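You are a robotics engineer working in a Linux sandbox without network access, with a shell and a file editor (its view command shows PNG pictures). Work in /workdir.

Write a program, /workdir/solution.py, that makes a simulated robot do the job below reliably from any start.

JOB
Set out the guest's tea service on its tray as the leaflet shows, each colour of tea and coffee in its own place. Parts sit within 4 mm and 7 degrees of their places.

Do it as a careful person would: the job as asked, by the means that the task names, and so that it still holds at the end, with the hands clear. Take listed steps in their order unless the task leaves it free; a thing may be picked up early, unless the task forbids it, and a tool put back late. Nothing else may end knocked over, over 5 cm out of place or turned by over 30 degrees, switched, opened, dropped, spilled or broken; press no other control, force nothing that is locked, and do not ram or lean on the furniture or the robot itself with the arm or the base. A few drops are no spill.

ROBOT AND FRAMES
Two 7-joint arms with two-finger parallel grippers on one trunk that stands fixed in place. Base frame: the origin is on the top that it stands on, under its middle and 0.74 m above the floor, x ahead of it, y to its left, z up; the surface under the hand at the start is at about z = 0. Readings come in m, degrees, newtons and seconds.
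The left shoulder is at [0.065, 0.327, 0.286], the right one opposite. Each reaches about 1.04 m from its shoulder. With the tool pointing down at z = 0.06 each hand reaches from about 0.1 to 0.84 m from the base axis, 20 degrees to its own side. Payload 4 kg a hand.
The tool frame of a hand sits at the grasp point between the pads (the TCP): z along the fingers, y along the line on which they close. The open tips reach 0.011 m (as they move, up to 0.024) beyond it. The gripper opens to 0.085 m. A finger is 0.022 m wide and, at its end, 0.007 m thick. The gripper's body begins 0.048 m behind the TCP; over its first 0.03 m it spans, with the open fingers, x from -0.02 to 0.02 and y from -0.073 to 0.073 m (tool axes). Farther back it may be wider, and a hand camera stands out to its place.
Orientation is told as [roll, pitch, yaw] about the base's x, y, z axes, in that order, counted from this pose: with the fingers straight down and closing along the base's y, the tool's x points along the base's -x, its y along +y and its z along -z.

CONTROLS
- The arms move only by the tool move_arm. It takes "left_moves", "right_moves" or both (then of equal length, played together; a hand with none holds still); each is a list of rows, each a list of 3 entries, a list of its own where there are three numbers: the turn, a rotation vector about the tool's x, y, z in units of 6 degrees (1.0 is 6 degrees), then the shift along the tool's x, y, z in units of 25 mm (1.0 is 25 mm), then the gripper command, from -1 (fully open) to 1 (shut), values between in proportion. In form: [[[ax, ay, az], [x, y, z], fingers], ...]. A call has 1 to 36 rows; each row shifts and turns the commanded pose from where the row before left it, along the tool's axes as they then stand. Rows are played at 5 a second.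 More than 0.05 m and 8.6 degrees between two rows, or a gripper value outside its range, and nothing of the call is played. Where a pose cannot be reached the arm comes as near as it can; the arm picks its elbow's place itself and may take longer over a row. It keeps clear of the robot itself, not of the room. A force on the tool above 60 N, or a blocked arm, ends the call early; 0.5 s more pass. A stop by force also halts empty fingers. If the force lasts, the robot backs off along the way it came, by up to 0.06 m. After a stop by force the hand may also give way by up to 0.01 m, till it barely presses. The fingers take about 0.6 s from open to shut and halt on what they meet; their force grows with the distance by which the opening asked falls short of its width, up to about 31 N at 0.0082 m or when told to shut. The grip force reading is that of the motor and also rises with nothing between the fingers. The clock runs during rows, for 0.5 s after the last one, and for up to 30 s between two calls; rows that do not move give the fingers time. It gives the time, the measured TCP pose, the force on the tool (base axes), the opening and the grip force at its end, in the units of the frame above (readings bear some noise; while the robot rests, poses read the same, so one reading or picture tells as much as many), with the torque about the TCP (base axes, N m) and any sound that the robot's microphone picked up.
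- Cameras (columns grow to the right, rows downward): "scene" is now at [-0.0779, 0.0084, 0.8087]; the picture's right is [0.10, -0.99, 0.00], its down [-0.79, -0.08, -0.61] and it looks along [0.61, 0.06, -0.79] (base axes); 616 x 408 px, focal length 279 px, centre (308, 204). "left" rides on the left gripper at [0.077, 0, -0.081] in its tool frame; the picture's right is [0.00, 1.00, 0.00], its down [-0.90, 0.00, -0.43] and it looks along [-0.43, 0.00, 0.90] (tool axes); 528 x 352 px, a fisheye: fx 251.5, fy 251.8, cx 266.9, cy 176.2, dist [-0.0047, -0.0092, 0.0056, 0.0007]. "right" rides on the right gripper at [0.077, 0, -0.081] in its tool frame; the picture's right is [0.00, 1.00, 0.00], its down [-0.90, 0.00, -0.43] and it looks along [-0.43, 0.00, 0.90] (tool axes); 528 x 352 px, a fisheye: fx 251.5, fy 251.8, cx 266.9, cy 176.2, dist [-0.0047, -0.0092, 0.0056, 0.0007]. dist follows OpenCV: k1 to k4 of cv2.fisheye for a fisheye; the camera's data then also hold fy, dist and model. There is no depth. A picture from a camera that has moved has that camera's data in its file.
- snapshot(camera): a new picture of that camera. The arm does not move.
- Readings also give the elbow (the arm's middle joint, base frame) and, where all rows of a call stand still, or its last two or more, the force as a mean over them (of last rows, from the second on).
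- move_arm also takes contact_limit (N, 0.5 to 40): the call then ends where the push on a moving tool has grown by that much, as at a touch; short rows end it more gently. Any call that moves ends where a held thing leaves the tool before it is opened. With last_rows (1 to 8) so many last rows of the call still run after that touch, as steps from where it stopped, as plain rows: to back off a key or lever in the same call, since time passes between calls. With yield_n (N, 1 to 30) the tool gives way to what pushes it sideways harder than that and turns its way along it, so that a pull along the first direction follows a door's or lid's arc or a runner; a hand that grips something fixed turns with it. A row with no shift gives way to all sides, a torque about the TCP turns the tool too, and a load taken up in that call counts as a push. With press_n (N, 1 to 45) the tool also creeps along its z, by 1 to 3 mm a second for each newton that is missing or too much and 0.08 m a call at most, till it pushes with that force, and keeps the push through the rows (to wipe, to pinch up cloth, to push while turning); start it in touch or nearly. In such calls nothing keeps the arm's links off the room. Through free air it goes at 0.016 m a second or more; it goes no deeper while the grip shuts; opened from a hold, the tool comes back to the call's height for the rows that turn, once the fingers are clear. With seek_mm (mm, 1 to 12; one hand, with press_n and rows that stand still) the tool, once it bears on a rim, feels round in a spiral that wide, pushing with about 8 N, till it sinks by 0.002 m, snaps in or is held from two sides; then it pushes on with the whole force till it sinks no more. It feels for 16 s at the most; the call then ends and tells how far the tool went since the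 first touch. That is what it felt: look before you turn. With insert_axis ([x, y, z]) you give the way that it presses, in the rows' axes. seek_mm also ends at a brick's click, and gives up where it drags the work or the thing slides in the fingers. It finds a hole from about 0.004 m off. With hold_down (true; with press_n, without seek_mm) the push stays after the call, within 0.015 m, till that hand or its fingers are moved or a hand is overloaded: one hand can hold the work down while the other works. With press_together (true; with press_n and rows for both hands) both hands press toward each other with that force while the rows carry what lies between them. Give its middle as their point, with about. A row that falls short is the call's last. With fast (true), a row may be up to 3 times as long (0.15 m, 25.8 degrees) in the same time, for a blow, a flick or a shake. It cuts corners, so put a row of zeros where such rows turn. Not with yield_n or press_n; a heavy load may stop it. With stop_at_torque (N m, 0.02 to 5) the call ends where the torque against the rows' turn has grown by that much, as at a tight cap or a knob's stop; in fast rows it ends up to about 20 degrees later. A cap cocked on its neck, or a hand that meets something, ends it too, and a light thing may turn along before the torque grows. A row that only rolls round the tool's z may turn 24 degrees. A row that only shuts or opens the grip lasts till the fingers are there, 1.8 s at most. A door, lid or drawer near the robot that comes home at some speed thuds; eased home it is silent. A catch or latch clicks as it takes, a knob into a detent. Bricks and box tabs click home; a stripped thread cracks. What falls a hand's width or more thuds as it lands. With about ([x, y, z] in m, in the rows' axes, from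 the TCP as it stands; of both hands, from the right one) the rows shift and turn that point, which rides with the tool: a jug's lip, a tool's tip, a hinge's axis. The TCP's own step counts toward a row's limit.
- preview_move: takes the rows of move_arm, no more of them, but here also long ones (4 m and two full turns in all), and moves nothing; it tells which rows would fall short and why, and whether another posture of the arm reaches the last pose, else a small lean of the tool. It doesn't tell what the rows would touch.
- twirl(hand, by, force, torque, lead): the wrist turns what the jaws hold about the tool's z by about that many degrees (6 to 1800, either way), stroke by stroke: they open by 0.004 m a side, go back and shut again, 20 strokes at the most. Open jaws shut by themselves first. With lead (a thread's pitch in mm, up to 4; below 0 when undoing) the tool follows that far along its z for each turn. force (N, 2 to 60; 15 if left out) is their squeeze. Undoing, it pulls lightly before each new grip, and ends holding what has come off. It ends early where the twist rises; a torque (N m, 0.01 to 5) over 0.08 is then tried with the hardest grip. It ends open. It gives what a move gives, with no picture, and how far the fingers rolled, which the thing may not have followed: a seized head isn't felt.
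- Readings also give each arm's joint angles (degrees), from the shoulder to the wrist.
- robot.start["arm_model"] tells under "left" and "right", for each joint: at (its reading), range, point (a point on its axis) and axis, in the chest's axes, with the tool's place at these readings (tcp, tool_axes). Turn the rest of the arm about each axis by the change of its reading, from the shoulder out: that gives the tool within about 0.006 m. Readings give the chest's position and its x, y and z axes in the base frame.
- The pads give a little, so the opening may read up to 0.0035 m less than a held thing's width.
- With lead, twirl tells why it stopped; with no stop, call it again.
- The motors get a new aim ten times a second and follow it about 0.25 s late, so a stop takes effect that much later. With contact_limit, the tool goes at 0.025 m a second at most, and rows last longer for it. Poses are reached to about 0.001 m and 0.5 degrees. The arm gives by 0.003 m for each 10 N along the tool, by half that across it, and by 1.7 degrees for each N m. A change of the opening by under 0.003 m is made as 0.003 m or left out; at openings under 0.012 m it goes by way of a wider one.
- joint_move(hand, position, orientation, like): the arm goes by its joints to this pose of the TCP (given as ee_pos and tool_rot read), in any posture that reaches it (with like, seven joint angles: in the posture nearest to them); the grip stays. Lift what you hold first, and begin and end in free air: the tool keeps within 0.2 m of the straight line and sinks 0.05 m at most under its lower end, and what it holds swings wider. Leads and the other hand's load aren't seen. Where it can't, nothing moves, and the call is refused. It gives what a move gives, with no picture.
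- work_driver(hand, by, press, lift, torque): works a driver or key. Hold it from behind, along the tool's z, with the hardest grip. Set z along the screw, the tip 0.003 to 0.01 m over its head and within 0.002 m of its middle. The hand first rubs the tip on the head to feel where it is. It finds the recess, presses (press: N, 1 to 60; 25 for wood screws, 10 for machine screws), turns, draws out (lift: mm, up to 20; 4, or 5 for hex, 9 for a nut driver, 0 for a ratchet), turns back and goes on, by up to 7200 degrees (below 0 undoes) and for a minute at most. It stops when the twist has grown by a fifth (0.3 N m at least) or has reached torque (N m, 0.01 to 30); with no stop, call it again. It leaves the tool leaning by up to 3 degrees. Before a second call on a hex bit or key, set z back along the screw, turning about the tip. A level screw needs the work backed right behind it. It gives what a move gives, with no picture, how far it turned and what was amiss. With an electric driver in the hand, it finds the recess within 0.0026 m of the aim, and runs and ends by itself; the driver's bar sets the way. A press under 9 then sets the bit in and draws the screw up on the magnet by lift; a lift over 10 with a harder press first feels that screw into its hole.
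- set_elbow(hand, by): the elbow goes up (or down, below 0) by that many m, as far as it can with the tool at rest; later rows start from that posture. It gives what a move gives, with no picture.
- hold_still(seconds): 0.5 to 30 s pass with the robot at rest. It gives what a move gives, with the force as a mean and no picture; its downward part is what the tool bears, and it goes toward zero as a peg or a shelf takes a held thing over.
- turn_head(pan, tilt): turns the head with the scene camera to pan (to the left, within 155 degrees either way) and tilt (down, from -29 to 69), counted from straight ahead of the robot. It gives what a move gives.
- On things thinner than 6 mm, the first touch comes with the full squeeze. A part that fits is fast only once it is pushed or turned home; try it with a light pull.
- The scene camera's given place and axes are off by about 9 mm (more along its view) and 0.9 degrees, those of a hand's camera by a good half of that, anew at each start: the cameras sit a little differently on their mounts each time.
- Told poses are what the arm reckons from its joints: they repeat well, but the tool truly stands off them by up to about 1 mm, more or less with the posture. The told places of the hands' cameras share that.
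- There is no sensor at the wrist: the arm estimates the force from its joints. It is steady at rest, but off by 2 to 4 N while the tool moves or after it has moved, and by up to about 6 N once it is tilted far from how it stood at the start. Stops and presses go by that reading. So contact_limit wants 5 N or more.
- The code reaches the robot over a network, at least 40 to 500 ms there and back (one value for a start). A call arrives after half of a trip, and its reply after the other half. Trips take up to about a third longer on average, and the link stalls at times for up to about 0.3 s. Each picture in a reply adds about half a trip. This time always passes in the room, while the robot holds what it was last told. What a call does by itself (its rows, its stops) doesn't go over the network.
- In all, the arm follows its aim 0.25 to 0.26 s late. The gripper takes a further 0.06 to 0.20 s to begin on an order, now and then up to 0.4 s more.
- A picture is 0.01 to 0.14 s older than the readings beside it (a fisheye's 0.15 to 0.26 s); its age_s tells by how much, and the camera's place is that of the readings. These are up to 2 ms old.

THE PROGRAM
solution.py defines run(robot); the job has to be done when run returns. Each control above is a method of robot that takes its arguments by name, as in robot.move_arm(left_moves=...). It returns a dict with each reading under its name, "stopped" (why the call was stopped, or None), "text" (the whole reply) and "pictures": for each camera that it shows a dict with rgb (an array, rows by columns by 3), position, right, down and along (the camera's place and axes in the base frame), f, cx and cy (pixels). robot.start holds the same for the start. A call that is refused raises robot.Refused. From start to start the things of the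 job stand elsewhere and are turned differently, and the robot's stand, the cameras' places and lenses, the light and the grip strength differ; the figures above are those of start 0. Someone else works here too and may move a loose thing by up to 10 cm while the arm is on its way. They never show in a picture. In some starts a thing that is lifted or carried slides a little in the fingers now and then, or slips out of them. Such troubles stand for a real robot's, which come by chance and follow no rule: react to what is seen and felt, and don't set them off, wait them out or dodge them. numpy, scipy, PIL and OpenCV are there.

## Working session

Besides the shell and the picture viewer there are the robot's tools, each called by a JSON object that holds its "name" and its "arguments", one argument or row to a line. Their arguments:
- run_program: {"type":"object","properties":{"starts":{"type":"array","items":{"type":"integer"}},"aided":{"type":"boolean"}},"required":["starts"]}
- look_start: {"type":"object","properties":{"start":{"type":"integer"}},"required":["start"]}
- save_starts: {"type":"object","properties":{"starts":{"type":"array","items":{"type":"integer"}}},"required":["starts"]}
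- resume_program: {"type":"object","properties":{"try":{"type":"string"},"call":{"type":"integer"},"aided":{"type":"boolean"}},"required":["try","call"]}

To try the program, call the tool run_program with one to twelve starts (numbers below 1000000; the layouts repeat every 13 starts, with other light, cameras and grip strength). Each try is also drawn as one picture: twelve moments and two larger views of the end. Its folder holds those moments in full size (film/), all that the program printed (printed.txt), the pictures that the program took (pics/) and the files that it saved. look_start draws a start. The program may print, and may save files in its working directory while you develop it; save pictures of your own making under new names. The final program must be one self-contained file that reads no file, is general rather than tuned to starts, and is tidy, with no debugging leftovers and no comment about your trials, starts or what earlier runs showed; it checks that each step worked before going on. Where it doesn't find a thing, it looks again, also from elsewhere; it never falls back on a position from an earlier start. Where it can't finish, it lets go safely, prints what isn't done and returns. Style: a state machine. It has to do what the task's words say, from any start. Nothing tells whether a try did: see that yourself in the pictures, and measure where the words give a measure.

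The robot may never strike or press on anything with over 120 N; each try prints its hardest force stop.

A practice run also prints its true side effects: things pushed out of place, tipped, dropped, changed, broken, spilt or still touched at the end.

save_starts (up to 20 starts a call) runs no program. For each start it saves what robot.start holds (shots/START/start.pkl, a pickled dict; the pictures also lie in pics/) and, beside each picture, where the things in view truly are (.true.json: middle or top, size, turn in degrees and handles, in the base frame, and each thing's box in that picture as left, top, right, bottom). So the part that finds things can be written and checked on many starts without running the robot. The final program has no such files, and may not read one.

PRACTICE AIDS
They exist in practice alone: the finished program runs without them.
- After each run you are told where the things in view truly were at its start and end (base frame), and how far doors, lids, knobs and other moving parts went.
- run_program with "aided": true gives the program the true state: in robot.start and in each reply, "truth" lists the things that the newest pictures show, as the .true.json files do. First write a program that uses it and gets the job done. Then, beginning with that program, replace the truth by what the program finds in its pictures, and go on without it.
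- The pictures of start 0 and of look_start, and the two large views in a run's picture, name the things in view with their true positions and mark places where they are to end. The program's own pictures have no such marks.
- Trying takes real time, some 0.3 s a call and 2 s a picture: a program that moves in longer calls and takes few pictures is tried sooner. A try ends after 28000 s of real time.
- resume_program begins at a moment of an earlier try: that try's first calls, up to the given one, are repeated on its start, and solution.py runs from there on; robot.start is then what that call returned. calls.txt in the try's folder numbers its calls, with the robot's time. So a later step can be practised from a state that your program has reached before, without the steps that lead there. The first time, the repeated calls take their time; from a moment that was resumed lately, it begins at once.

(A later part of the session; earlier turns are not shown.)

```bash
cd /workdir && cat src/h_job.py | head -520
```

```text
# --------------------------------------------------------------------------- the job

LOOKOUTS = [(0.53, 0.25, 0), (0.53, -0.1, 0), (0.53, 0.55, 0), (0.53, -0.45, 0)]
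SURVEY_SPOTS = [(-0.03, 0.28), (-0.11, 0.37), (0.11, 0.34), (0.12, 0.0),
                (0.11, -0.37), (0.13, -0.5), (0.0, -0.27), (-0.17, -0.35)]
FAR_SPOTS = [(-0.32, 0.33), (-0.32, -0.3), (-0.22, -0.56)]
SURVEY_SIDES = (180, 130, 230, 100, 260, 180)
NUDGES = [(0, 0), (0.8, 0), (-0.7, 0), (0.3, 0.6), (0.3, -0.6), (1.6, 0), (-1.5, 0), (1.2, 0.7), (1.2, -0.7),
          (-0.8, 0.7), (-0.8, -0.7), (2.6, 0), (-2.6, 0)]
HEADROOM = 10 * MM
EASY = 8.0


class State(Enum):
    FIND_TRAY = auto()
    SURVEY = auto()
    SEARCH = auto()
    STUDY = auto()
    CHOOSE = auto()
    DETOUR = auto()
    APPROACH = auto()
    GRASP = auto()
    CARRY = auto()
    AIM = auto()
    FOLLOW_TRAY = auto()
    SEAT = auto()
    SQUARE_UP = auto()
    RELEASE = auto()
    VERIFY = auto()
    RECOVER = auto()
    INSPECT = auto()
    FINISH = auto()
    DONE = auto()


class Job:
    """The state machine: each state is the method of its name, and returns the state that follows."""

    def __init__(self, robot):
        self.rig = Rig(robot)
        self.arms = [Arm(self.rig, side) for side in ("right", "left")]
        self.arm = None             # the arm in use; the other one is parked
        self.tray = self.table = None
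        self.loose = []             # the parts that are not yet in place
        self.seated = {}            # the places that are filled, each with its part
        self.bystanders = []        # things that are no part of the job
        self.last_seen = []         # spots from which a part has gone
        self.setbacks = []          # poses of the tool at which a move has failed
        self.subject = None         # the part that needs a closer look or a detour
        self.plan = None
        self.held = None            # the pose of the held part in the tool's frame
        self.target = None          # the tool's pose that seats it
        self.misses = 0             # how often it has not gone in
        self.tries = Counter()

    def run(self):
        state = State.FIND_TRAY
        while state is not State.DONE:
            try:
                state = getattr(self, state.name.lower())()
            except Exception as trouble:
                print(f"{state.name.lower()}: {trouble}")
                state = State.RECOVER if self.may_try("recover", 30) else State.FINISH

    # ---- what is known

    def may_try(self, what, most):
        self.tries[what] += 1
        return self.tries[what] <= most

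    def things(self):
        return [*self.loose, *self.seated.values(), *self.bystanders]

    def shapes(self, but=None):
        return [thing.shape for thing in self.things() if thing is not but]

    def around(self, point, but=None):
        """The shapes that may hide something at the point."""
        return [(solid, pose) for solid, pose in self.shapes(but) + self.table.holders
                if np.linalg.norm(pose(solid.middle) - point) < solid.reach + 0.11]

    def covers(self, thing):
        """The shapes that may hide the part."""
        return self.around(thing.middle, but=thing) + [(TRAY.walls, self.tray)] * self.table.on_tray(thing.middle)

    def obstacles(self, but=None):
        return Obstacles(self.table.shapes + self.shapes(but), self.table.clutter, self.setbacks)

    def open_places(self):
        return [place for place in LEAFLET_STEPS if place not in self.seated]

    def goals(self, place):
        return [place.on(self.tray) @ turned for turned in place.kind.turns]

    def spots(self, thing):
        return free_spots(thing, self.table, self.shapes(but=thing))

    def missing(self):
        kinds = Counter(place.kind for place in self.open_places()) - Counter(thing.kind for thing in self.loose)
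        return list(kinds.elements())

    def lose(self, thing, where=None):
        self.loose.remove(thing)
        self.last_seen.append(thing.middle if where is None else where)

    def gone(self, thing, views):
        """Whether the views show that the part is no longer where it was."""
        others = self.covers(thing)
        if evidence(thing.kind, thing.pose, views, others)[2] < 0.6:
            return False
        fit = align(thing.kind.solid, thing.pose, views, (3, 3, 3, 0, 0, 0), (6, 3, 1.5), others)
        return merit(thing.kind, fit.pose, views, others) < 0.25

    def measure(self, thing, views, favour=1.12):
        """The part as the views show it near where it was, or None; in doubt, a part at its place sits in it."""
        if self.table.on_tray(thing.middle):
            self.refit_tray(thing.middle, views, self.shapes())
        others, place = self.covers(thing), self.open_places()[0]
        fits = [settle(thing.kind, thing.pose, views, self.table, others, (8, 4, 2.5, 1.5, 1.5))]
        if thing.kind is place.kind and np.linalg.norm((thing.pose.p - place.on(self.tray).p)[:2]) < 0.015:
            fits += seated(place, self.tray, views, others, favour)
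        if thing.kind.lying and not thing.kind.thin:
            fits += rivals(thing, views, self.table, others)
        seen = likeliest(fits)
        return seen if seen.merit > 0.32 else None

    def find(self, views, near=None):
        """Adds the missing parts that the views show; the next one may already sit in its place."""
        unmet = [kind for kind in BYSTANDERS if all(thing.kind is not kind for thing in self.bystanders)]
        for thing in detect(self.missing() + unmet, views, self.table, self.things(), near):
            (self.bystanders if thing.kind in BYSTANDERS else self.loose).append(thing)
            if thing.kind.thin and not thing.fallen and clearance(thing.pose.p[None], self.table.holders) > 0.01:
                self.table.holders.append((HOLDER, thing.pose))
        place = self.open_places()[0]
        if self.tries[place] and place.kind in self.missing():
            self.loose += seated(place, self.tray, views, self.around(place.on(self.tray).p) + [(TRAY.walls, self.tray)])

    def refit_tray(self, point, views, others):
        """Fits the tray to the views around a point; tells whether they show it there."""
        others = [(solid, pose) for solid, pose in others if np.linalg.norm(pose.p - self.tray.p) < 0.3]
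        fit = align(TRAY, self.tray, views, (3, 3, 0, 0, 0, 0.1), (5, 3, 1.5, 1.5), others, pivot=point, focus=point)
        if fit.support > 0.3:
            self.move_tray(fit.pose)
        return fit.support > 0.3

    def move_tray(self, pose):
        """Notes a new pose of the tray, and of everything that goes with it."""
        shift, self.tray = pose @ self.tray.inverse, pose
        if self.table:
            for thing in self.things():
                if self.table.on_tray(thing.middle):
                    thing.pose = shift @ thing.pose
            if self.plan and self.plan.place:
                self.plan.goal = shift @ self.plan.goal
            self.table.tray = pose

    # ---- moving the empty hand

    def use(self, arm):
        if self.arm not in (None, arm):
            self.travel(self.arm.home)
        self.arm = arm

    def travel(self, goal):
        """Rises until the swing to above goal is clear, swings there and comes down."""
        arm = self.arm
        obstacles = self.obstacles() if self.table else Obstacles([])
        for height in (0.2, 0.25, 0.3, 0.35, 0.4):
            if arm.pose.p[2] < height - 0.01:
                arm.go(arm.raised(arm.aimed, height), pace=0.04, rest=0)
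            over = arm.raised(goal, height)
            sweep = arm.sweep(over)
            if sweep and all(obstacles.clear(hand(85), pose, 0.035) for pose in sweep):
                arm.swing(over)
                if arm.off(goal) > 4 * MM:
                    arm.go(goal, pace=0.04, rest=2)
                return
        raise Trouble(f"there is no free way for the {arm.side} hand")

    def look_at(self, target, distance, sides):
        """Pictures of the target from each of the sides that the arm in use can reach."""
        views = []
        for side in sides:
            pose = viewpoint(self.arm, target, distance, side)
            if pose is not None and all(view.tool.apart(pose, [CAMERA]) > 0.015 for view in views):
                self.travel(pose)
                views.append(self.arm.look())
        return views

    def arm_for(self, point):
        return self.arms[int(point[1] > -0.02)]

    # ---- states: looking

    def find_tray(self):
        """Parks the arms, then looks for the tray from high up, from one lookout after the other."""
        for arm in self.arms:
            arm.go(arm.raised(arm.aimed, 0.36))
            arm.swing(arm.home)
        for spread, lookout in itertools.product((20, 180), np.array(LOOKOUTS)):
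            self.use(self.arm_for(lookout))
            for view in self.look_at(lookout, 0.44, (180,)):
                score, pose = seek_tray([view], level(*lookout), (0.16, 0.32), spread)
                fit = align(TRAY, pose, [view], (20, 20, 0, 0, 0, 5))
                if score > 0.42 and fit.support > 0.5:
                    self.tray = fit.pose
                    return State.SURVEY
        print("The tray was not found.")
        return State.FINISH

    def survey_with(self, arm, side):
        """Pictures of the tray, and pictures of the arm's half of the table."""
        self.use(arm)
        outward = (self.tray.p - arm.chain.shoulder) * [1, 1, 0]
        middle = self.tray.p - unit(outward) * np.clip(np.linalg.norm(outward) - 0.62, 0, 0.12)
        of_tray, around = self.look_at(middle + EZ * 0.01, 0.28, (90, 180, 270)), []
        for spot in SURVEY_SPOTS + FAR_SPOTS * (self.table is not None):
            if self.arm_for(self.tray([*spot, 0])) is arm:
                around += self.look_at(self.tray([*spot, 0]), 0.32, (side,))
        if self.arm_for(self.tray.p + EY * 0.1) is arm:
            around += self.look_at(self.tray([-0.1, 0, 0.1]), 0.3, (180,))
        return of_tray, around

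    def calibrate_camera(self, arm, of_tray, around):
        """Finds how the arm's camera truly sits, and its colour cast; the first camera also fixes the tray's pose."""
        known = any(other.calibrated for other in self.arms)
        tray = self.tray if known else seek_tray(of_tray, self.tray, (0.05, 0.05), 6)[1]
        mount, fit = calibrate(of_tray + around, arm.mount, tray, known)
        if fit.support > 0.7:
            arm.mount, arm.cast, arm.calibrated = mount, colour_cast(of_tray, fit.pose), True
            self.move_tray(fit.pose)
            for view in of_tray + around:
                view.cast = arm.cast

    def survey(self):
        """Looks over the whole table, each time from another side, and finds the parts that are not yet in place."""
        if not self.may_try("survey", len(SURVEY_SIDES)):
            return State.FINISH
        arms = sorted(self.arms, key=lambda arm: arm is self.arm_for(self.tray.p + EY * 0.1))
        pictures = [(arm, *self.survey_with(arm, SURVEY_SIDES[self.tries["survey"] - 1])) for arm in arms]
        views = []
        for arm, of_tray, around in reversed(pictures):
            if of_tray and not arm.calibrated:
                self.calibrate_camera(arm, of_tray, around)
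            views += (of_tray + around) * arm.calibrated
        if len(views) < 5:
            raise Trouble("the hand cameras do not show the tray")
        first = self.table is None
        if first:
            self.table = Table(self.tray, views)
        earlier, self.loose, self.last_seen = self.loose, [], []
        self.find(views)
        for thing in earlier:
            if (thing.kind in self.missing() and not any(overlap(thing, other) for other in self.things())
                    and not self.gone(thing, views)):
                self.loose.append(thing)
        self.table.map_clutter(views, self.things())
        return State.SURVEY if first and self.missing() else State.CHOOSE

    def search(self):
        """Looks again where something has gone from its spot."""
        spot = self.last_seen.pop() * [1, 1, 0]
        self.use(self.arm_for(spot))
        views = self.look_at(spot, 0.28, (110, 250, 180))
        for thing in list(self.loose):
            if np.linalg.norm((thing.middle - spot)[:2]) < 0.13 and self.gone(thing, views):
                self.loose.remove(thing)
        self.find(views, near=spot)
        return State.CHOOSE

    def study(self):
        """Measures an awkward part, and what stands around it, from all sides."""
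        thing = self.subject
        self.use(self.arm_for(thing.middle))
        views = self.look_at(thing.middle, 0.22, (60, 120, 180, 240, 300))
        if thing.kind.body:
            thing.pose = with_handle(thing.pose, views)
        for other in self.loose + self.bystanders:
            if other is not thing and clearance(thing.middle[None], [other.shape], 0.08) < 0.08:
                other.pose = (self.measure(other, views) or other).pose
        seen = self.measure(thing, views)
        if seen is None:
            self.lose(thing)
        else:
            thing.pose, thing.studied = seen.pose, True
        return State.CHOOSE

    def inspect(self):
        """Looks over the finished tray; what has left its place is sought and set in again."""
        self.use(self.arm_for(self.tray.p))
        views = self.look_at(self.tray.p, 0.28, (110, 250, 180))
        for place, thing in list(self.seated.items()):
            if place.kind not in DIVIDERS and self.gone(thing, views):
                del self.seated[place]
                self.last_seen.append(thing.middle)
        return State.CHOOSE if self.open_places() and self.may_try("inspect", 2) else State.FINISH

    # ---- states: planning

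    def cheapest(self, choices, limit=np.inf):
        """The best plan among the choices: each a part, its goals, their place and an extra cost."""
        best = None
        for thing, goals, place, extra in choices:
            arms = {arm: extra + 0.5 * (arm is not self.arm) for arm in self.arms if arm.calibrated}
            if goals:
                best = plan_move(thing, goals, place, arms, self.obstacles(but=thing), best.cost if best else limit) or best
        return best

    def choose(self):
        """Plans the leaflet's next step."""
        if not self.open_places():
            return State.INSPECT
        place = self.open_places()[0]
        for thing in self.loose:
            if place.holds(thing, self.tray):
                self.loose.remove(thing)
                self.seated[place] = thing
                return State.CHOOSE
        if self.last_seen:
            return State.SEARCH
        things = [thing for thing in self.loose if thing.kind is place.kind]
        if not things:
            return State.SURVEY
        if not self.may_try(place, 20):
            return State.FINISH
        things = [thing for thing in self.loose if self.table.on_tray(thing.middle) and (
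            thing.kind is place.kind or np.linalg.norm(thing.middle - place.on(self.tray).p) < 0.07)] or things
        self.plan = self.cheapest([(thing, self.goals(place), place, 0) for thing in things
                                   if thing.kind is place.kind and thing.upright], EASY)
        if self.plan:
            return State.APPROACH
        self.subject = min(things, key=lambda thing: (thing.kind is place.kind, self.tries[thing, "no way"], thing.pose.tilt))
        return State.DETOUR if self.subject.studied else State.STUDY

    def detour(self):
        """Plans for an awkward part: a harder move to its place, standing it on a free spot, or laying it anew."""
        thing, place = self.subject, self.open_places()[0]
        spots, again = self.spots(thing), 20 * self.tries[thing.kind, "set aside"]
        choices = [(thing, standing_on(spots, thing.kind), None, 0 if thing.fallen else 3 * thing.upright + again)]
        if thing.fallen:
            choices.append((thing, lying_on(spots, thing.kind), None, 7 + again))
        elif thing.kind is place.kind:
            choices.append((thing, self.goals(place), place, 0 if thing.upright else 8))
        self.plan = self.cheapest(choices)
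        if self.plan is None:
            thing.studied = False
            if self.may_try((thing, "no way"), 2):
                return State.CHOOSE
            print(f"No way was found to move the {thing.kind.name}.")
            return State.FINISH
        return State.APPROACH

    # ---- states: moving one part

    def approach(self):
        """Hovers over the part and measures it from two sides."""
        plan, arm, thing = self.plan, self.plan.arm, self.plan.thing
        self.use(arm)
        if arm.asked < FULL_OPEN:
            arm.open_to(FULL_OPEN)
        hovers = hover_route(arm, thing.pose @ plan.grip, self.obstacles())
        self.travel(hovers[0])
        views = [arm.look()]
        arm.go(hovers[1], rest=2)
        views.append(arm.look())
        for other in list(self.loose):
            if other is not thing and np.linalg.norm(other.middle - thing.middle) < 0.17 and self.gone(other, views):
                self.lose(other)
        seen = self.measure(thing, views)
        if seen is None:
            self.lose(thing)
        if self.last_seen:
            return State.CHOOSE
        moved = np.linalg.norm(seen.middle - thing.middle) > 7 * MM or angle_between(seen.pose.R[:, 2], thing.pose.R[:, 2]) > 8
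        thing.pose = seen.pose
        if moved or not stances_at(arm, [thing.pose], plan.grip, plan.hold, self.obstacles(but=thing), PICK_GAPS):
            return State.CHOOSE
        tool, height, arm.asked = thing.pose @ plan.grip, hovers[2].p[2], plan.taking * MM
        arm.go(arm.raised(way_out(tool, height), height), rest=0)
        arm.go(way_out(tool, tool.p[2] + 0.04), pace=0.02)
        return State.GRASP

    def grasp(self):
        """Comes down around the part, makes sure that it is still there, and closes the jaws."""
        plan, arm, thing = self.plan, self.arm, self.plan.thing
        hold, tool = plan.hold, thing.pose @ plan.grip
        if arm.feel(tool.p + EZ * 3 * MM * hold.feel, 4 * MM) < 2 * MM and not self.gone(thing, [arm.look()]):
            if hold.feel:
                thing.pose = thing.pose.shifted(EZ * (arm.feel(tool.p - EZ * 4 * MM, 0.8 * MM, TOUCH - 1) - 3 * MM))
                tool = thing.pose @ plan.grip
                arm.go(tool)
            if arm.close_on(hold.width * MM, hold.squeeze * MM):
                self.held = tool.shifted(tool.R @ (tool.inverse(arm.pose.p) * [1, 0, 1])).inverse @ thing.pose
                self.misses = 0
                return State.CARRY
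            arm.open_to(plan.taking * MM)
        self.setbacks.append(tool)
        arm.go(way_out(arm.aimed, tool.p[2] + LIFT))
        self.lose(thing)
        return State.CHOOSE

    def carry(self):
        """Lifts the part a little, rights it if it leans, and brings it over its goal on a low way."""
        plan, arm, solid = self.plan, self.arm, self.plan.thing.kind.solid
        loads, obstacles = [(hand(round(arm.opening / MM)), Pose()), (solid, self.held)], self.obstacles(but=plan.thing)
        lifted = arm.aimed.shifted(EZ * 0.012)
        guided = plan.thing.kind.thin or self.table.on_tray(lifted.p)
        arm.go(lifted if guided else roomiest(lifted, obstacles, loads), pace=0.006, rest=0)
        part = arm.aimed @ self.held
        righted = arm.aimed.turned(unit(np.cross(part.R[:, 2], EZ)) * np.radians(part.tilt), part(solid.middle))
        if 5 < part.tilt < 35 and all(obstacles.clear(load, righted @ held, 2 * MM) for load, held in loads):
            arm.go(righted, rest=0)
        over = plan.goal.shifted(EZ * (plan.entry + HEADROOM)) @ self.held.inverse
        arm.go(*carrying_route(arm, over, obstacles, loads), pace=0.015, rest=2)
        if abs(arm.joints[2]) > 15 and not links_clear(arm, arm.joints, obstacles):
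            arm.lift_elbow()
        return State.AIM

    def aim(self):
        """Finds the tool's pose that puts the held part at its goal, from a picture of both."""
        plan, arm, thing = self.plan, self.arm, self.plan.thing
        if not arm.holding:
            raise Trouble(f"the {thing.kind.name} has slipped out")
        view = arm.look()
        before, self.held = self.held, in_hand(thing, self.held, view, keen=self.misses == 1)
        slid = self.held.apart(before, thing.kind.solid.skin) > 5 * MM
        awkward = reach_cost(arm, plan.goal @ self.held.inverse, self.obstacles(but=thing))[0] == np.inf
        if (slid or awkward) and self.may_try((thing, "slid"), 5):
            return self.replan(plan.place)
        others = self.shapes(but=thing) + [(thing.kind.solid, arm.pose @ self.held)]
        if plan.place and not self.refit_tray(plan.goal.p, [view], others) and self.may_try((plan.place, "tray"), 1):
            return State.FOLLOW_TRAY
        across, (along_pads, across_pads) = unit(arm.aimed.R[:, 1] * [1, 1, 0]), NUDGES[self.misses]
        self.target = plan.goal.shifted((np.cross(across, EZ) * along_pads + across * across_pads) * MM) @ self.held.inverse
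        return State.SEAT

    def replan(self, place):
        """Plans anew for the part in the hand: to its place if the grip still allows that, else to a free spot."""
        plan, thing = self.plan, self.plan.thing
        obstacles, spots = self.obstacles(but=thing), self.spots(thing)
        if place:
            choices = [(self.goals(place), place)]
        else:
            choices = [([plan.goal], None)]
        choices.append(([thing.pose] if thing.kind.thin else standing_on(spots, thing.kind), None))
        choices.append(([thing.pose] + (lying_on(spots, thing.kind) if thing.kind.lying else []), None))
        for goals, place in choices:
            changed = plan_put(plan, self.held, goals, place, obstacles)
            if changed:
                self.plan = changed
                return State.CARRY
        raise Trouble(f"there is nowhere to put the {thing.kind.name}")

    def follow_tray(self):
        """Looks for the tray from higher up, since it does not show where it stood."""
        arm, thing = self.arm, self.plan.thing
        arm.go(arm.raised(arm.aimed, arm.pose.p[2] + 0.12), rest=2)
        view = arm.look()
        fit = align(TRAY, seek_tray([view], self.tray, (0.11, 0.11), 30)[1], [view], (8, 8, 0, 0, 0, 3),
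                    others=[(thing.kind.solid, arm.pose @ self.held)])
        if fit.support > 0.35 and fit.pose.apart(self.tray, TRAY.skin) > 4 * MM:
            self.move_tray(fit.pose)
        return self.replan(self.plan.place)

    def seat(self):
        """Lowers the part until it touches, and checks by the height that it has gone in."""
        plan, arm, target = self.plan, self.arm, self.target
        over = target.shifted(EZ * (plan.entry + HEADROOM))
        beyond = 0 if plan.drop > MM else 4 * MM
        arm.go(over, pace=0.01)
        arm.feel(target.p - EZ * beyond, 1.2 * MM)
        short = arm.pose.p[2] - max(target.p[2], min((plan.goal @ plan.grip).p[2], target.p[2] + 2.5 * MM))
        if 2.5 * MM < short < plan.leeway:
            arm.feel(arm.aimed.p - EZ * (short + beyond), 1.2 * MM, 2 * TOUCH)
        if short < plan.leeway or not arm.holding:
            return State.RELEASE
        arm.go(over, pace=0.008, rest=2)
        self.misses += 1
        if self.misses == len(NUDGES):
            raise Trouble(f"the {plan.thing.kind.name} does not go in")
        return State.SQUARE_UP if plan.place and plan.place.kind in DIVIDERS else State.AIM

    def square_up(self):
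        """Presses a divider level on the tray's deck: caught by one end, it may have swung in the jaws."""
        arm = self.arm
        high = arm.aimed.shifted(EZ * 0.02)
        flat = self.target.shifted(self.tray.R @ [0, -BOX[1], REAR_DECK - self.plan.place.at[2]] * MM)
        arm.go(high, flat.at_height(high.p[2]), flat.shifted(EZ * 0.025), pace=0.015)
        lower = arm.feel(flat.p - EZ * 5 * MM, 1.2 * MM, 2 * TOUCH) - 5 * MM
        if abs(lower) > 2.5 * MM:
            self.held = arm.aimed.inverse @ (arm.aimed @ self.held).shifted(-EZ * lower)
        return State.CARRY

    def release(self):
        """Lets go and backs off."""
        plan, arm = self.plan, self.arm
        arm.open_to(plan.leaving * MM, rest=3)
        self.held = None
        self.tries[plan.thing.kind, "set aside"] = 0 if plan.place else self.tries[plan.thing.kind, "set aside"] + 1
        plan.thing.pose, plan.thing.studied = plan.goal.shifted(-EZ * plan.drop), False
        tool = arm.aimed
        arm.go(way_out(tool, tool.p[2] + 0.02), pace=0.008, rest=0)
        arm.go(way_out(tool, tool.p[2] + 0.055), rest=0)
        arm.open_to(FULL_OPEN, rest=3)
        return State.VERIFY

    def verify(self):
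        """Checks in a picture that the part has come to stand where it should."""
        plan, thing = self.plan, self.plan.thing
        seen = self.measure(thing, [self.arm.look()], favour=1.26)
        if seen and (plan.place is None or plan.place.holds(seen, self.tray)):
            thing.pose = seen.pose
            return State.CHOOSE
        self.subject = thing
        return State.STUDY

    # ---- states: when something has gone wrong, and the end
```

```bash
cd /workdir && sed -n 520,560p src/h_job.py; cat src/e_parts.py; cat src/g_planning.py | head -150
```

```text
    def let_go(self):
        """Sets down what the hand still holds right where it is, and backs off."""
        arm = self.arm
        while arm.holding and arm.pose.p[2] > 0 and arm.feel(arm.aimed.p - EZ * 0.05, 2 * MM) < 2 * MM:
            pass
        self.lose(self.plan.thing, (arm.pose @ self.held).p)
        self.held = None
        arm.open_to(self.plan.taking * MM, rest=3)
        arm.go(arm.raised(arm.aimed, arm.pose.p[2] + LIFT), pace=0.015)

    def recover(self):
        """Puts back what is still in the hand; what has slipped out is sought where the hand stood."""
        if self.table is None:
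            return State.FIND_TRAY if self.may_try("start", 3) else State.FINISH
        if self.plan:
            self.setbacks += [self.plan.thing.pose @ self.plan.grip, self.plan.goal @ self.plan.grip]
        if self.held is None:
            return State.CHOOSE
        if self.arm.holding and self.may_try((self.plan.thing, "put back"), 2):
            self.plan, self.misses = replace(self.plan, goal=self.plan.thing.pose, place=None), 0
            return self.replan(None)
        self.let_go()
        return State.CHOOSE

    def finish(self):
        """Frees and parks the hands, and tells what is not done."""
        for place in self.open_places():
            print(f"Not done: the {place.kind.name} is not in its place.")
        try:
            if self.held is not None:
                self.let_go()
            if self.arm is not None:
                self.travel(self.arm.home)
        except Trouble as trouble:
            print(f"finish: {trouble}")
        return State.DONE


def run(robot):
    Job(robot).run()


# --------------------------------------------------------------------------- the parts and their places

PITCHES = (0, 10, -10, 20, -20, *range(30, 136, 15), *range(-30, -136, -15))
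ALL_ROUND = tuple(range(-180, 180, 15))


@dataclass(frozen=True)
class Hold:
    """How the jaws take a part, in mm and degrees in the part's frame.

    The finger tips pass one of the spots by one of the depths and to one of the sides. The jaws close along y (along z
    if endwise), turned by one of the yaws, and lean about that line by one of the pitches. With feel, the tips first
    touch down."""

    width: float
    squeeze: float
    spots: tuple
    depths: tuple
    yaws: tuple = (0,)
    pitches: tuple = PITCHES
    sides: tuple = (0,)
    endwise: bool = False
    feel: bool = False


@dataclass(frozen=True, eq=False)
class Kind:
    """A sort of part.

    fold: in how many turns about its upright axis it looks the same (0 for round).
    lying: the tilts at which it rests when it has fallen over, and rolls: its turns about its own axis then.
    body: the part without its handle."""

    name: str
    solid: Solid
    hue: Hue
    fold: int
    lying: tuple = ()
    holds: tuple = ()
    body: Solid = None
    rolls: tuple = (0, 180)

    @property
    def thin(self):
        """Whether the part is a thin plate, which stands only in its holder or its slot."""
        return any(hold.width < 6 for hold in self.holds)

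    @property
    def turns(self):
        return [Pose(R=about(EZ, yaw)) for yaw in range(0, 360, 360 // (self.fold or 24))]


BY_SIDES = (Hold(37.4, 4.5, ((0, 0, 46),), (10, 7, 4)),)
BY_WAIST = (Hold(28.4, 4.5, ((0, 0, 15),), (6, 3, 0)),)

LOWER = Kind("lower divider", LOWER_DIVIDER, Hue((0.14, -0.28), (0.2, -0.6), 0.06), 2, (90,),
             (Hold(3, 3, ((0, 0, 24),), (8,)),))
UPPER = Kind("upper divider", UPPER_DIVIDER, Hue((0.3, 0.06), (0.7, 0.02), 0.07), 2, (90,),
             (Hold(3, 3, ((20, 0, 30), (-20, 0, 30)), (10,)),))
BREAKFAST = Kind("breakfast tea", CARTON, Hue((0.65, -0.06), (1.1, -0.08), 0.08), 4, (90, 180), BY_SIDES)
MINT = Kind("mint tea", CARTON, Hue((-0.35, -0.29), (-0.6, -0.5), 0.07), 4, (90, 180), BY_SIDES)
CAMOMILE = Kind("camomile tea", CARTON, Hue((0.13, -0.72), (0.17, -1.15), 0.07), 4, (90, 180), BY_SIDES)
BERRY = Kind("berry tea", CARTON, Hue((0.23, 0.4), (0.42, 0.7), 0.07), 4, (90, 180), BY_SIDES)
MILK = Kind("milk pot", MILK_POT, Hue((0.0, 0.0), (-0.05, 0.09), 0.035), 0, (79, 180),
            (Hold(36.4, 4.0, ((0, 0, 25.5),), (13, 9, 6)),))
TEAL = Kind("teal capsule", CAPSULE, Hue((-0.7, 0.03), (-2.6, 0.1), 0.14), 0, (102,), BY_WAIST)
GOLD = Kind("gold capsule", CAPSULE, Hue((0.12, -0.42), (0.25, -1.1), 0.09), 0, (102,), BY_WAIST)
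WELCOME = Kind("welcome card", CARD, Hue((0.0, -0.04), (0.025, -0.085), 0.022), 2, (90,),
               (Hold(4, 4, ((0, 0, 72),), (12,)),))
WATER = Kind("water bottle", BOTTLE, Hue((-0.22, 0.17), (-0.36, 0.25), 0.03), 0, (90,),
             (Hold(29, 12, ((0, 0, 125.5),), (11,), pitches=(0, 10, -10, 20, -20)),
              Hold(50.4, 9, ((0, 0, 55), (0, 0, 70)), (10,), pitches=(45, -45, 60, -60, 75, -75, 90, -90))))
PLATE = Kind("saucer", SAUCER, WHITE, 0, (),
             (Hold(34, 9, ((0, 34.5, 12), (0, -34.5, 12)), (2,), pitches=(0,), feel=True),))
COFFEE_CUP = Kind("cup", CUP, WHITE, 1, (86,),
                  (Hold(56, 9, ((0, 0, 48), (0, 0, 36), (0, 0, 26)), (16, 8, 4), yaws=ALL_ROUND),
                   Hold(56, 9, ((0, 0, 28),), (8,), (0, 180), ALL_ROUND, sides=(17, -17), endwise=True)),
                  CUP_BODY, (50, -50))

DIVIDERS = (LOWER, UPPER)

# Things of the room that are no part of the job, and have to be left alone.
BYSTANDERS = [Kind("case", CASE, Hue((-0.06, -0.19), (-0.11, -0.28), 0.04), 2),
              Kind("booklet", BOOKLET, Hue((0.0, 0.0), (0.03, -0.07), 0.025, light=(1.0, 1.2)), 2),
              Kind("beaker", BEAKER, Hue((0.0, 0.05), (0.02, -0.03), 0.06, light=(0.7, 0.45)), 0)]


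@dataclass(eq=False)
class Thing:
    """A part where it was seen last; studied once it has been looked at there from all sides.

    merit tells whether the pictures show such a part there at all, rank which of two fits is the truer."""

    kind: Kind
    pose: Pose
    merit: float = 0.0
    rank: float = 0.0
    studied: bool = False

    @property
    def fallen(self):
        return self.pose.tilt > 35

    @property
    def upright(self):
        return self.pose.tilt < 9

    @property
    def middle(self):
        return self.pose(self.kind.solid.middle)

    @property
    def shape(self):
        return self.kind.solid, self.pose


@dataclass(frozen=True, eq=False)
class Place:
    """Where a part belongs, in mm and degrees in the tray's frame.

    entry is how deep the part goes in, and leeway how far short of that it may stop and still count as in.
    drops are the heights from which it may be let go there."""

    kind: Kind
    at: tuple
    yaw: float
    entry: float
    leeway: float = 2.2
    drops: tuple = (0,)

    def on(self, tray):
        return tray @ level(*np.array(self.at) * MM, self.yaw)

    def holds(self, thing, tray):
        """Whether the part sits in this place."""
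        off = self.on(tray).inverse @ thing.pose
        return (thing.kind is self.kind and np.hypot(*off.p[:2]) < 4 * MM and abs(off.p[2]) < 3 * MM and off.tilt < 6
                and (not self.kind.fold or abs(wrap(off.yaw, 360 / self.kind.fold)) < 6))


def carton_place(kind, x, y):
    return Place(kind, (BOX[0] + 24.2 * x, BOX[1] + 24.2 * y, 8), 0, 40, 10, drops=(0, 3, 6))


LEAFLET_STEPS = [
    Place(LOWER, (*BOX, 8), 90, 26, 4),
    Place(UPPER, (*BOX, 8), 0, 32, 4),
    carton_place(BREAKFAST, -1, -1), carton_place(MINT, -1, 1),
    carton_place(CAMOMILE, 1, -1), carton_place(BERRY, 1, 1),
    *(Place(kind, (CAPSULE_ROWS[kind.name], column, 7), 0, 8)
      for kind in (MILK, TEAL, GOLD) for column in CAPSULE_COLUMNS),
    *(Place(WATER, (*pocket, 7), 0, 20, 10) for pocket in BOTTLE_POCKETS),
    Place(WELCOME, (*CARD_SLOT, 7.5), 90, 20, 10),
    *(Place(PLATE, (*pocket, 7), 0, 8) for pocket in SAUCER_POCKETS),
    *(Place(COFFEE_CUP, (*pocket, 16), 90, 5) for pocket in SAUCER_POCKETS),
]


# --------------------------------------------------------------------------- planning

ROOMY = 6 * MM
LIFT = 0.07


def inside_box(points, low, high):
    return points[((points > low) & (points < high)).all(axis=1)]


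class Obstacles:
    """What a hand and its load have to keep clear of: known shapes, and points on other things.

    setbacks are poses of the tool at which a move has failed."""

    def __init__(self, shapes, clutter=None, setbacks=()):
        self.shapes, self.clutter, self.setbacks = shapes, clutter, setbacks
        self.skins = [pose(solid.skin) for solid, pose in shapes]
        self.boxes = [(skin.min(axis=0), skin.max(axis=0)) for skin in self.skins]

    def gaps(self, solid, pose, enough):
        """The distances from the solid to the table and to each shape that is nearer than enough."""
        points, inverse = pose(solid.skin), pose.inverse
        low, high = points.min(axis=0) - enough, points.max(axis=0) + enough
        gaps = [points[:, 2].min()]
        for (other, place), skin, (least, most) in zip(self.shapes, self.skins, self.boxes):
            if (low < most).all() and (high > least).all():
                mine, theirs = inside_box(points, least - enough, most + enough), inside_box(skin, low, high)
                gaps.append(min(other.distance(place.inverse(mine)).min(initial=enough),
                                solid.distance(inverse(theirs)).min(initial=enough)))
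        return np.minimum(gaps, enough)

    def crowding(self, solid, pose):
        """How much of the clutter is in the solid's way."""
        near = self.clutter[np.linalg.norm(self.clutter - pose(solid.middle), axis=1) < solid.reach]
        return np.clip(1 - solid.distance(pose.inverse(near)) / ROOMY, 0, 2).sum()

    def clear(self, solid, pose, margin):
        return self.gaps(solid, pose, margin).min() >= margin


@lru_cache(maxsize=None)
def grips(kind):
    """The ways to hold the part: each a cost, a hold, and the tool's pose in the part's frame."""
    own, found = Obstacles([(kind.solid, Pose(EZ))]), []
    for hold in kind.holds:
        for spot, depth, side, yaw, pitch in itertools.product(hold.spots, hold.depths, hold.sides, hold.yaws, hold.pitches):
            R = about(EX, 90 * hold.endwise) @ pointing(180 + yaw, pitch)
            grip = Pose((np.array(spot) + R @ [side, 0, depth - tip_reach(hold.width)]) * MM, R)
            if hold.feel or all(own.clear(hand(hold.width + gap, hold.width), grip.shifted(EZ), 2.5 * MM) for gap in (8, 16)):
                cost = 1.5 * kind.holds.index(hold) + 0.35 * hold.depths.index(depth) + 0.1 * hold.spots.index(spot)
                found.append((cost + (yaw / 160) ** 2 * (not hold.endwise), hold, grip))
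    return found


def lean_cost(R):
    """What speaks against the tool's axes: its lean, and the slope of the line on which it closes."""
    lean, slope = angle_between(R[:, 2], -EZ), abs(np.degrees(np.arcsin(R[2, 1])))
    return (lean / 25) ** 2 + (slope / 14) ** 2 if lean < 70 and slope < 40 else np.inf


def links_clear(arm, joints, obstacles):
    """Whether the arm's links keep well off everything, the other arm included, at these joint angles."""
    links = arm.chain.links(joints)
    return (clearance(links, obstacles.shapes, 0.07) >= 0.07
            and np.linalg.norm(links[:, None] - arm.parked_partner, axis=2).min() > 0.2)


def reach_cost(arm, tool, obstacles):
    """What speaks against the arm's posture at a pose of the tool, and the angle of its last joint there."""
    posture = arm.chain.posture(tool)
    if (posture is None or arm.chain.posture(tool.shifted(EZ * LIFT), margin=2) is None
            or not links_clear(arm, posture, obstacles)):
        return np.inf, 0.0
    stretched, straight_wrist = max(0, 35 - posture[3]) / 15, max(0, 15 - abs(posture[5])) / 10
    failures = sum(tool.apart(other, [CAMERA]) < 0.025 for other in obstacles.setbacks)
    return stretched ** 2 + straight_wrist ** 2 + (posture[6] / 220) ** 4 + 1.5 * failures, posture[6]


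@dataclass
class Stance:
    """One end of a move: the part's pose, the opening (mm) of the jaws around it and the angle of the last joint."""

    cost: float
    part: Pose
    opening: float
    wrist: float


def stances_at(arm, poses, grip, hold, obstacles, gaps, drops=(0,)):
    """The ways in which the arm can have the part at each of the poses; gaps maps a finger's gap to its cost."""
    found = []
    for pose in poses:
        cost = lean_cost(pose.R @ grip.R)
        if cost < np.inf:
            reach, wrist = reach_cost(arm, pose @ grip, obstacles)
            cost += reach
        options = []
        for drop, (gap, extra) in itertools.product(drops, gaps.items()):
            extra += 0.12 * drop
            if cost == np.inf or options and min(option.cost for option in options) <= cost + extra:
                continue
            part, opening = pose.shifted(EZ * drop * MM), max(hold.width + 2 * gap, 13)
            jaws = hand(opening, hold.width)
            room = obstacles.gaps(jaws, part @ grip, ROOMY)
            if room.min() > -1 * MM and (abs(pose.R[2] @ grip.R[:, 1]) < 0.1 or all(
                    obstacles.clear(jaws, way_out(part @ grip, (part @ grip).p[2] + rise), 2 * MM) for rise in (0.02, 0.04))):
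                extra += 4 * ((1 - room / ROOMY) ** 3).sum() + 8 * max(0.0, 0.5 - room.min() / MM)
                extra += 2 * np.log1p(obstacles.crowding(jaws, part @ grip))
                options.append(Stance(cost + extra, part, opening, wrist))
        found += sorted(options, key=lambda option: option.cost)[:1]
    return found


PICK_GAPS = {7: 0.0, 5: 0.2, 3: 0.8, 2: 1.6}
RELEASE_GAPS = {5: 0.0, 3: 0.1, 1.7: 0.4}


@dataclass
class Plan:
    """How an arm brings a part to a place, or to a free spot if place is None.

    grip is the tool's pose in the part's frame, goal the part's pose when it is let go; openings are in mm."""

    cost: float
    arm: Arm
    thing: Thing
    hold: Hold
    grip: Pose
    goal: Pose
    taking: float
    leaving: float
    place: Place = None

    @property
    def entry(self):
        """Over how long a way down the part is guided at its goal."""
        return (self.place.entry if self.place else 12) * MM

    @property
    def leeway(self):
        return (self.place.leeway if self.place else 6) * MM

    @property
    def drop(self):
        return self.goal.p[2] - self.place.at[2] * MM if self.place else 0.0
```

```bash
cd /workdir && sed -n 150,260p src/g_planning.py
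```

```text
def plan_move(thing, goals, place, arms, obstacles, limit=np.inf):
    """The cheapest way to bring the part to one of the goals, or None; arms maps each arm to the cost of using it."""
    kind, best = thing.kind, None
    starts = [thing.pose @ turned for turned in kind.turns]
    bounds = [(rank + min(lean_cost(start.R @ grip.R) for start in starts)
               + min(lean_cost(goal.R @ grip.R) for goal in goals) + extra, rank + extra, arm, hold, grip)
              for rank, hold, grip in grips(kind) for arm, extra in arms.items()]
    for bound, cost, arm, hold, grip in sorted(bounds, key=lambda entry: entry[0]):
        if bound >= limit:
            break
        picks = stances_at(arm, starts, grip, hold, obstacles, PICK_GAPS)
        puts = picks and stances_at(arm, goals, grip, hold, obstacles, RELEASE_GAPS, place.drops if place else (0,))
        for pick, put in itertools.product(picks, puts):
            total = cost + pick.cost + put.cost + abs(pick.wrist - put.wrist) / 300
            if total < (best.cost if best else limit):
                turned = thing.pose.inverse @ pick.part
                best = Plan(total, arm, thing, hold, turned @ grip, put.part @ turned.inverse,
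                            pick.opening, put.opening, place)
                limit = min(limit, 0.8 * total - 0.2)
    return best


def plan_put(plan, held, goals, place, obstacles):
    """The plan changed to the cheapest of the goals for a part that is already in the hand, or None."""
    arm, drops = plan.arm, place.drops if place else (0,)
    puts = stances_at(arm, goals, held.inverse, plan.hold, obstacles, RELEASE_GAPS, drops)
    put = min(puts, key=lambda stance: stance.cost + abs(stance.wrist - arm.joints[6]) / 100, default=None)
    return put and replace(plan, goal=put.part, leaving=put.opening, place=place)


def free_spots(thing, table, shapes, count=3):
    """Level spots near the part that have the most room around them."""
    taken = table.under([(TRAY, table.tray), *table.holders, *shapes], 0) | table.behind_leaflet | ~table.top
    taken[table.index(table.clutter)] = True
    room = ndimage.distance_transform_edt(~taken).ravel() * CELL
    inside, size = table.inside_mat(table.cells), min(thing.kind.solid.reach, 0.05)
    score = np.minimum(room, 0.1) - 0.08 * np.linalg.norm(table.cells - thing.middle, axis=1)
    score[(room < size + 0.012) | (np.abs(inside) < size)] = -np.inf
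    spots = []
    while len(spots) < count and score.max() > -np.inf:
        best = score.argmax()
        spots.append(table.cells[best] + EZ * MAT * (inside[best] > 0))
        score[np.linalg.norm(table.cells - spots[-1], axis=1) < 0.06] = -np.inf
    return spots


def standing_on(spots, kind):
    return resting(kind, spots, [about(EZ, yaw) for yaw in range(0, 360, 30)])


def lying_on(spots, kind):
    """Poses of the part on its side with its top toward the robot, from which it can be stood up."""
    return resting(kind, spots, [about(EZ, yaw) @ about(EY, kind.lying[0]) @ about(EZ, roll)
                                 for yaw in (150, 180, 210) for roll in kind.rolls])


def way_out(tool, height):
    """The tool's pose drawn up to a height, square to the line on which the jaws close."""
    up = EZ - tool.R[:, 1] * tool.R[2, 1]
    return tool.shifted(up * (height - tool.p[2]) / up[2])


def hover_route(arm, tool, obstacles):
    """Poses on either side of a grasp and then above it, as low as the open hand passes over everything."""
    behind = tool.shifted(-tool.R[:, 2] * 0.045)
    sides = [behind.shifted(tool.R[:, 1] * [1, 1, 0] * side) for side in (-0.04, 0.04)]
    for height in np.arange(tool.p[2] + 0.045, 0.3, 0.01):
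        route = [arm.raised(pose, height) for pose in (*sides, way_out(tool, height))]
        passed = [Pose(point, tool.R) for a, b in zip(route, route[1:]) for point in np.linspace(a.p, b.p, 7)]
        if all(obstacles.clear(hand(85), pose, 0.015) and not obstacles.crowding(hand(85), pose) for pose in passed):
            return route
    raise Trouble("there is no room for the hand over the part")


def roomiest(tool, obstacles, loads):
    """The tool's pose shifted a little sideways, away from what its loads brush against."""
    def crowded(shift):
        gaps = np.concatenate([obstacles.gaps(solid, tool.shifted(shift) @ held, 8 * MM) for solid, held in loads])
        return (8 * MM - gaps).sum() + 0.2 * np.linalg.norm(shift)

    return tool.shifted(min(grid(8 * MM, 8 * MM, 4 * MM), key=crowded))


def carrying_route(arm, goal, obstacles, loads):
    """Poses up, across and down to goal, as low as clears everything; loads are solids with their poses in the tool."""
    start = arm.aimed
    for height in np.arange(min(start.p[2], goal.p[2]), 0.5, 0.008):
        up, over = arm.raised(start, height), arm.raised(goal, height)
        across = [up, *arm.line(up, over, arm.joints, 0.015)[0]]
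        if all(obstacles.clear(solid, pose @ held, 0.016) and not obstacles.crowding(solid, pose.shifted(-0.05 * EZ) @ held)
               for solid, held in loads for pose in across):
            return [start.at_height(min(up.p[2], start.p[2] + LIFT)), up, over,
                    goal.at_height(min(over.p[2], goal.p[2] + LIFT)), goal]
    raise Trouble("there is no free way")


def viewpoint(arm, target, distance, side):
    """A pose from which the hand camera looks at target, the hand turned by about side from the line of the arm."""
    azimuth = heading(target - arm.chain.shoulder)
    choices = sorted((abs(tilt - 12) / 15 + abs(wrap(yaw - side)) / 40, tilt, yaw)
                     for tilt in (12, 0, 25, -15, -30) for yaw in range(0, 360, 15))
    for _, tilt, yaw in choices:
        R = pointing(azimuth + yaw, 25.5 - tilt)
        pose = Pose(target - R @ (CAMERA + distance * GAZE), R)
        pose = pose.at_height(max(pose.p[2], 0.33 if pose.p[0] < 0.42 else 0.2))
        if arm.chain.posture(pose, margin=8) is not None:
            return pose
    return None
```

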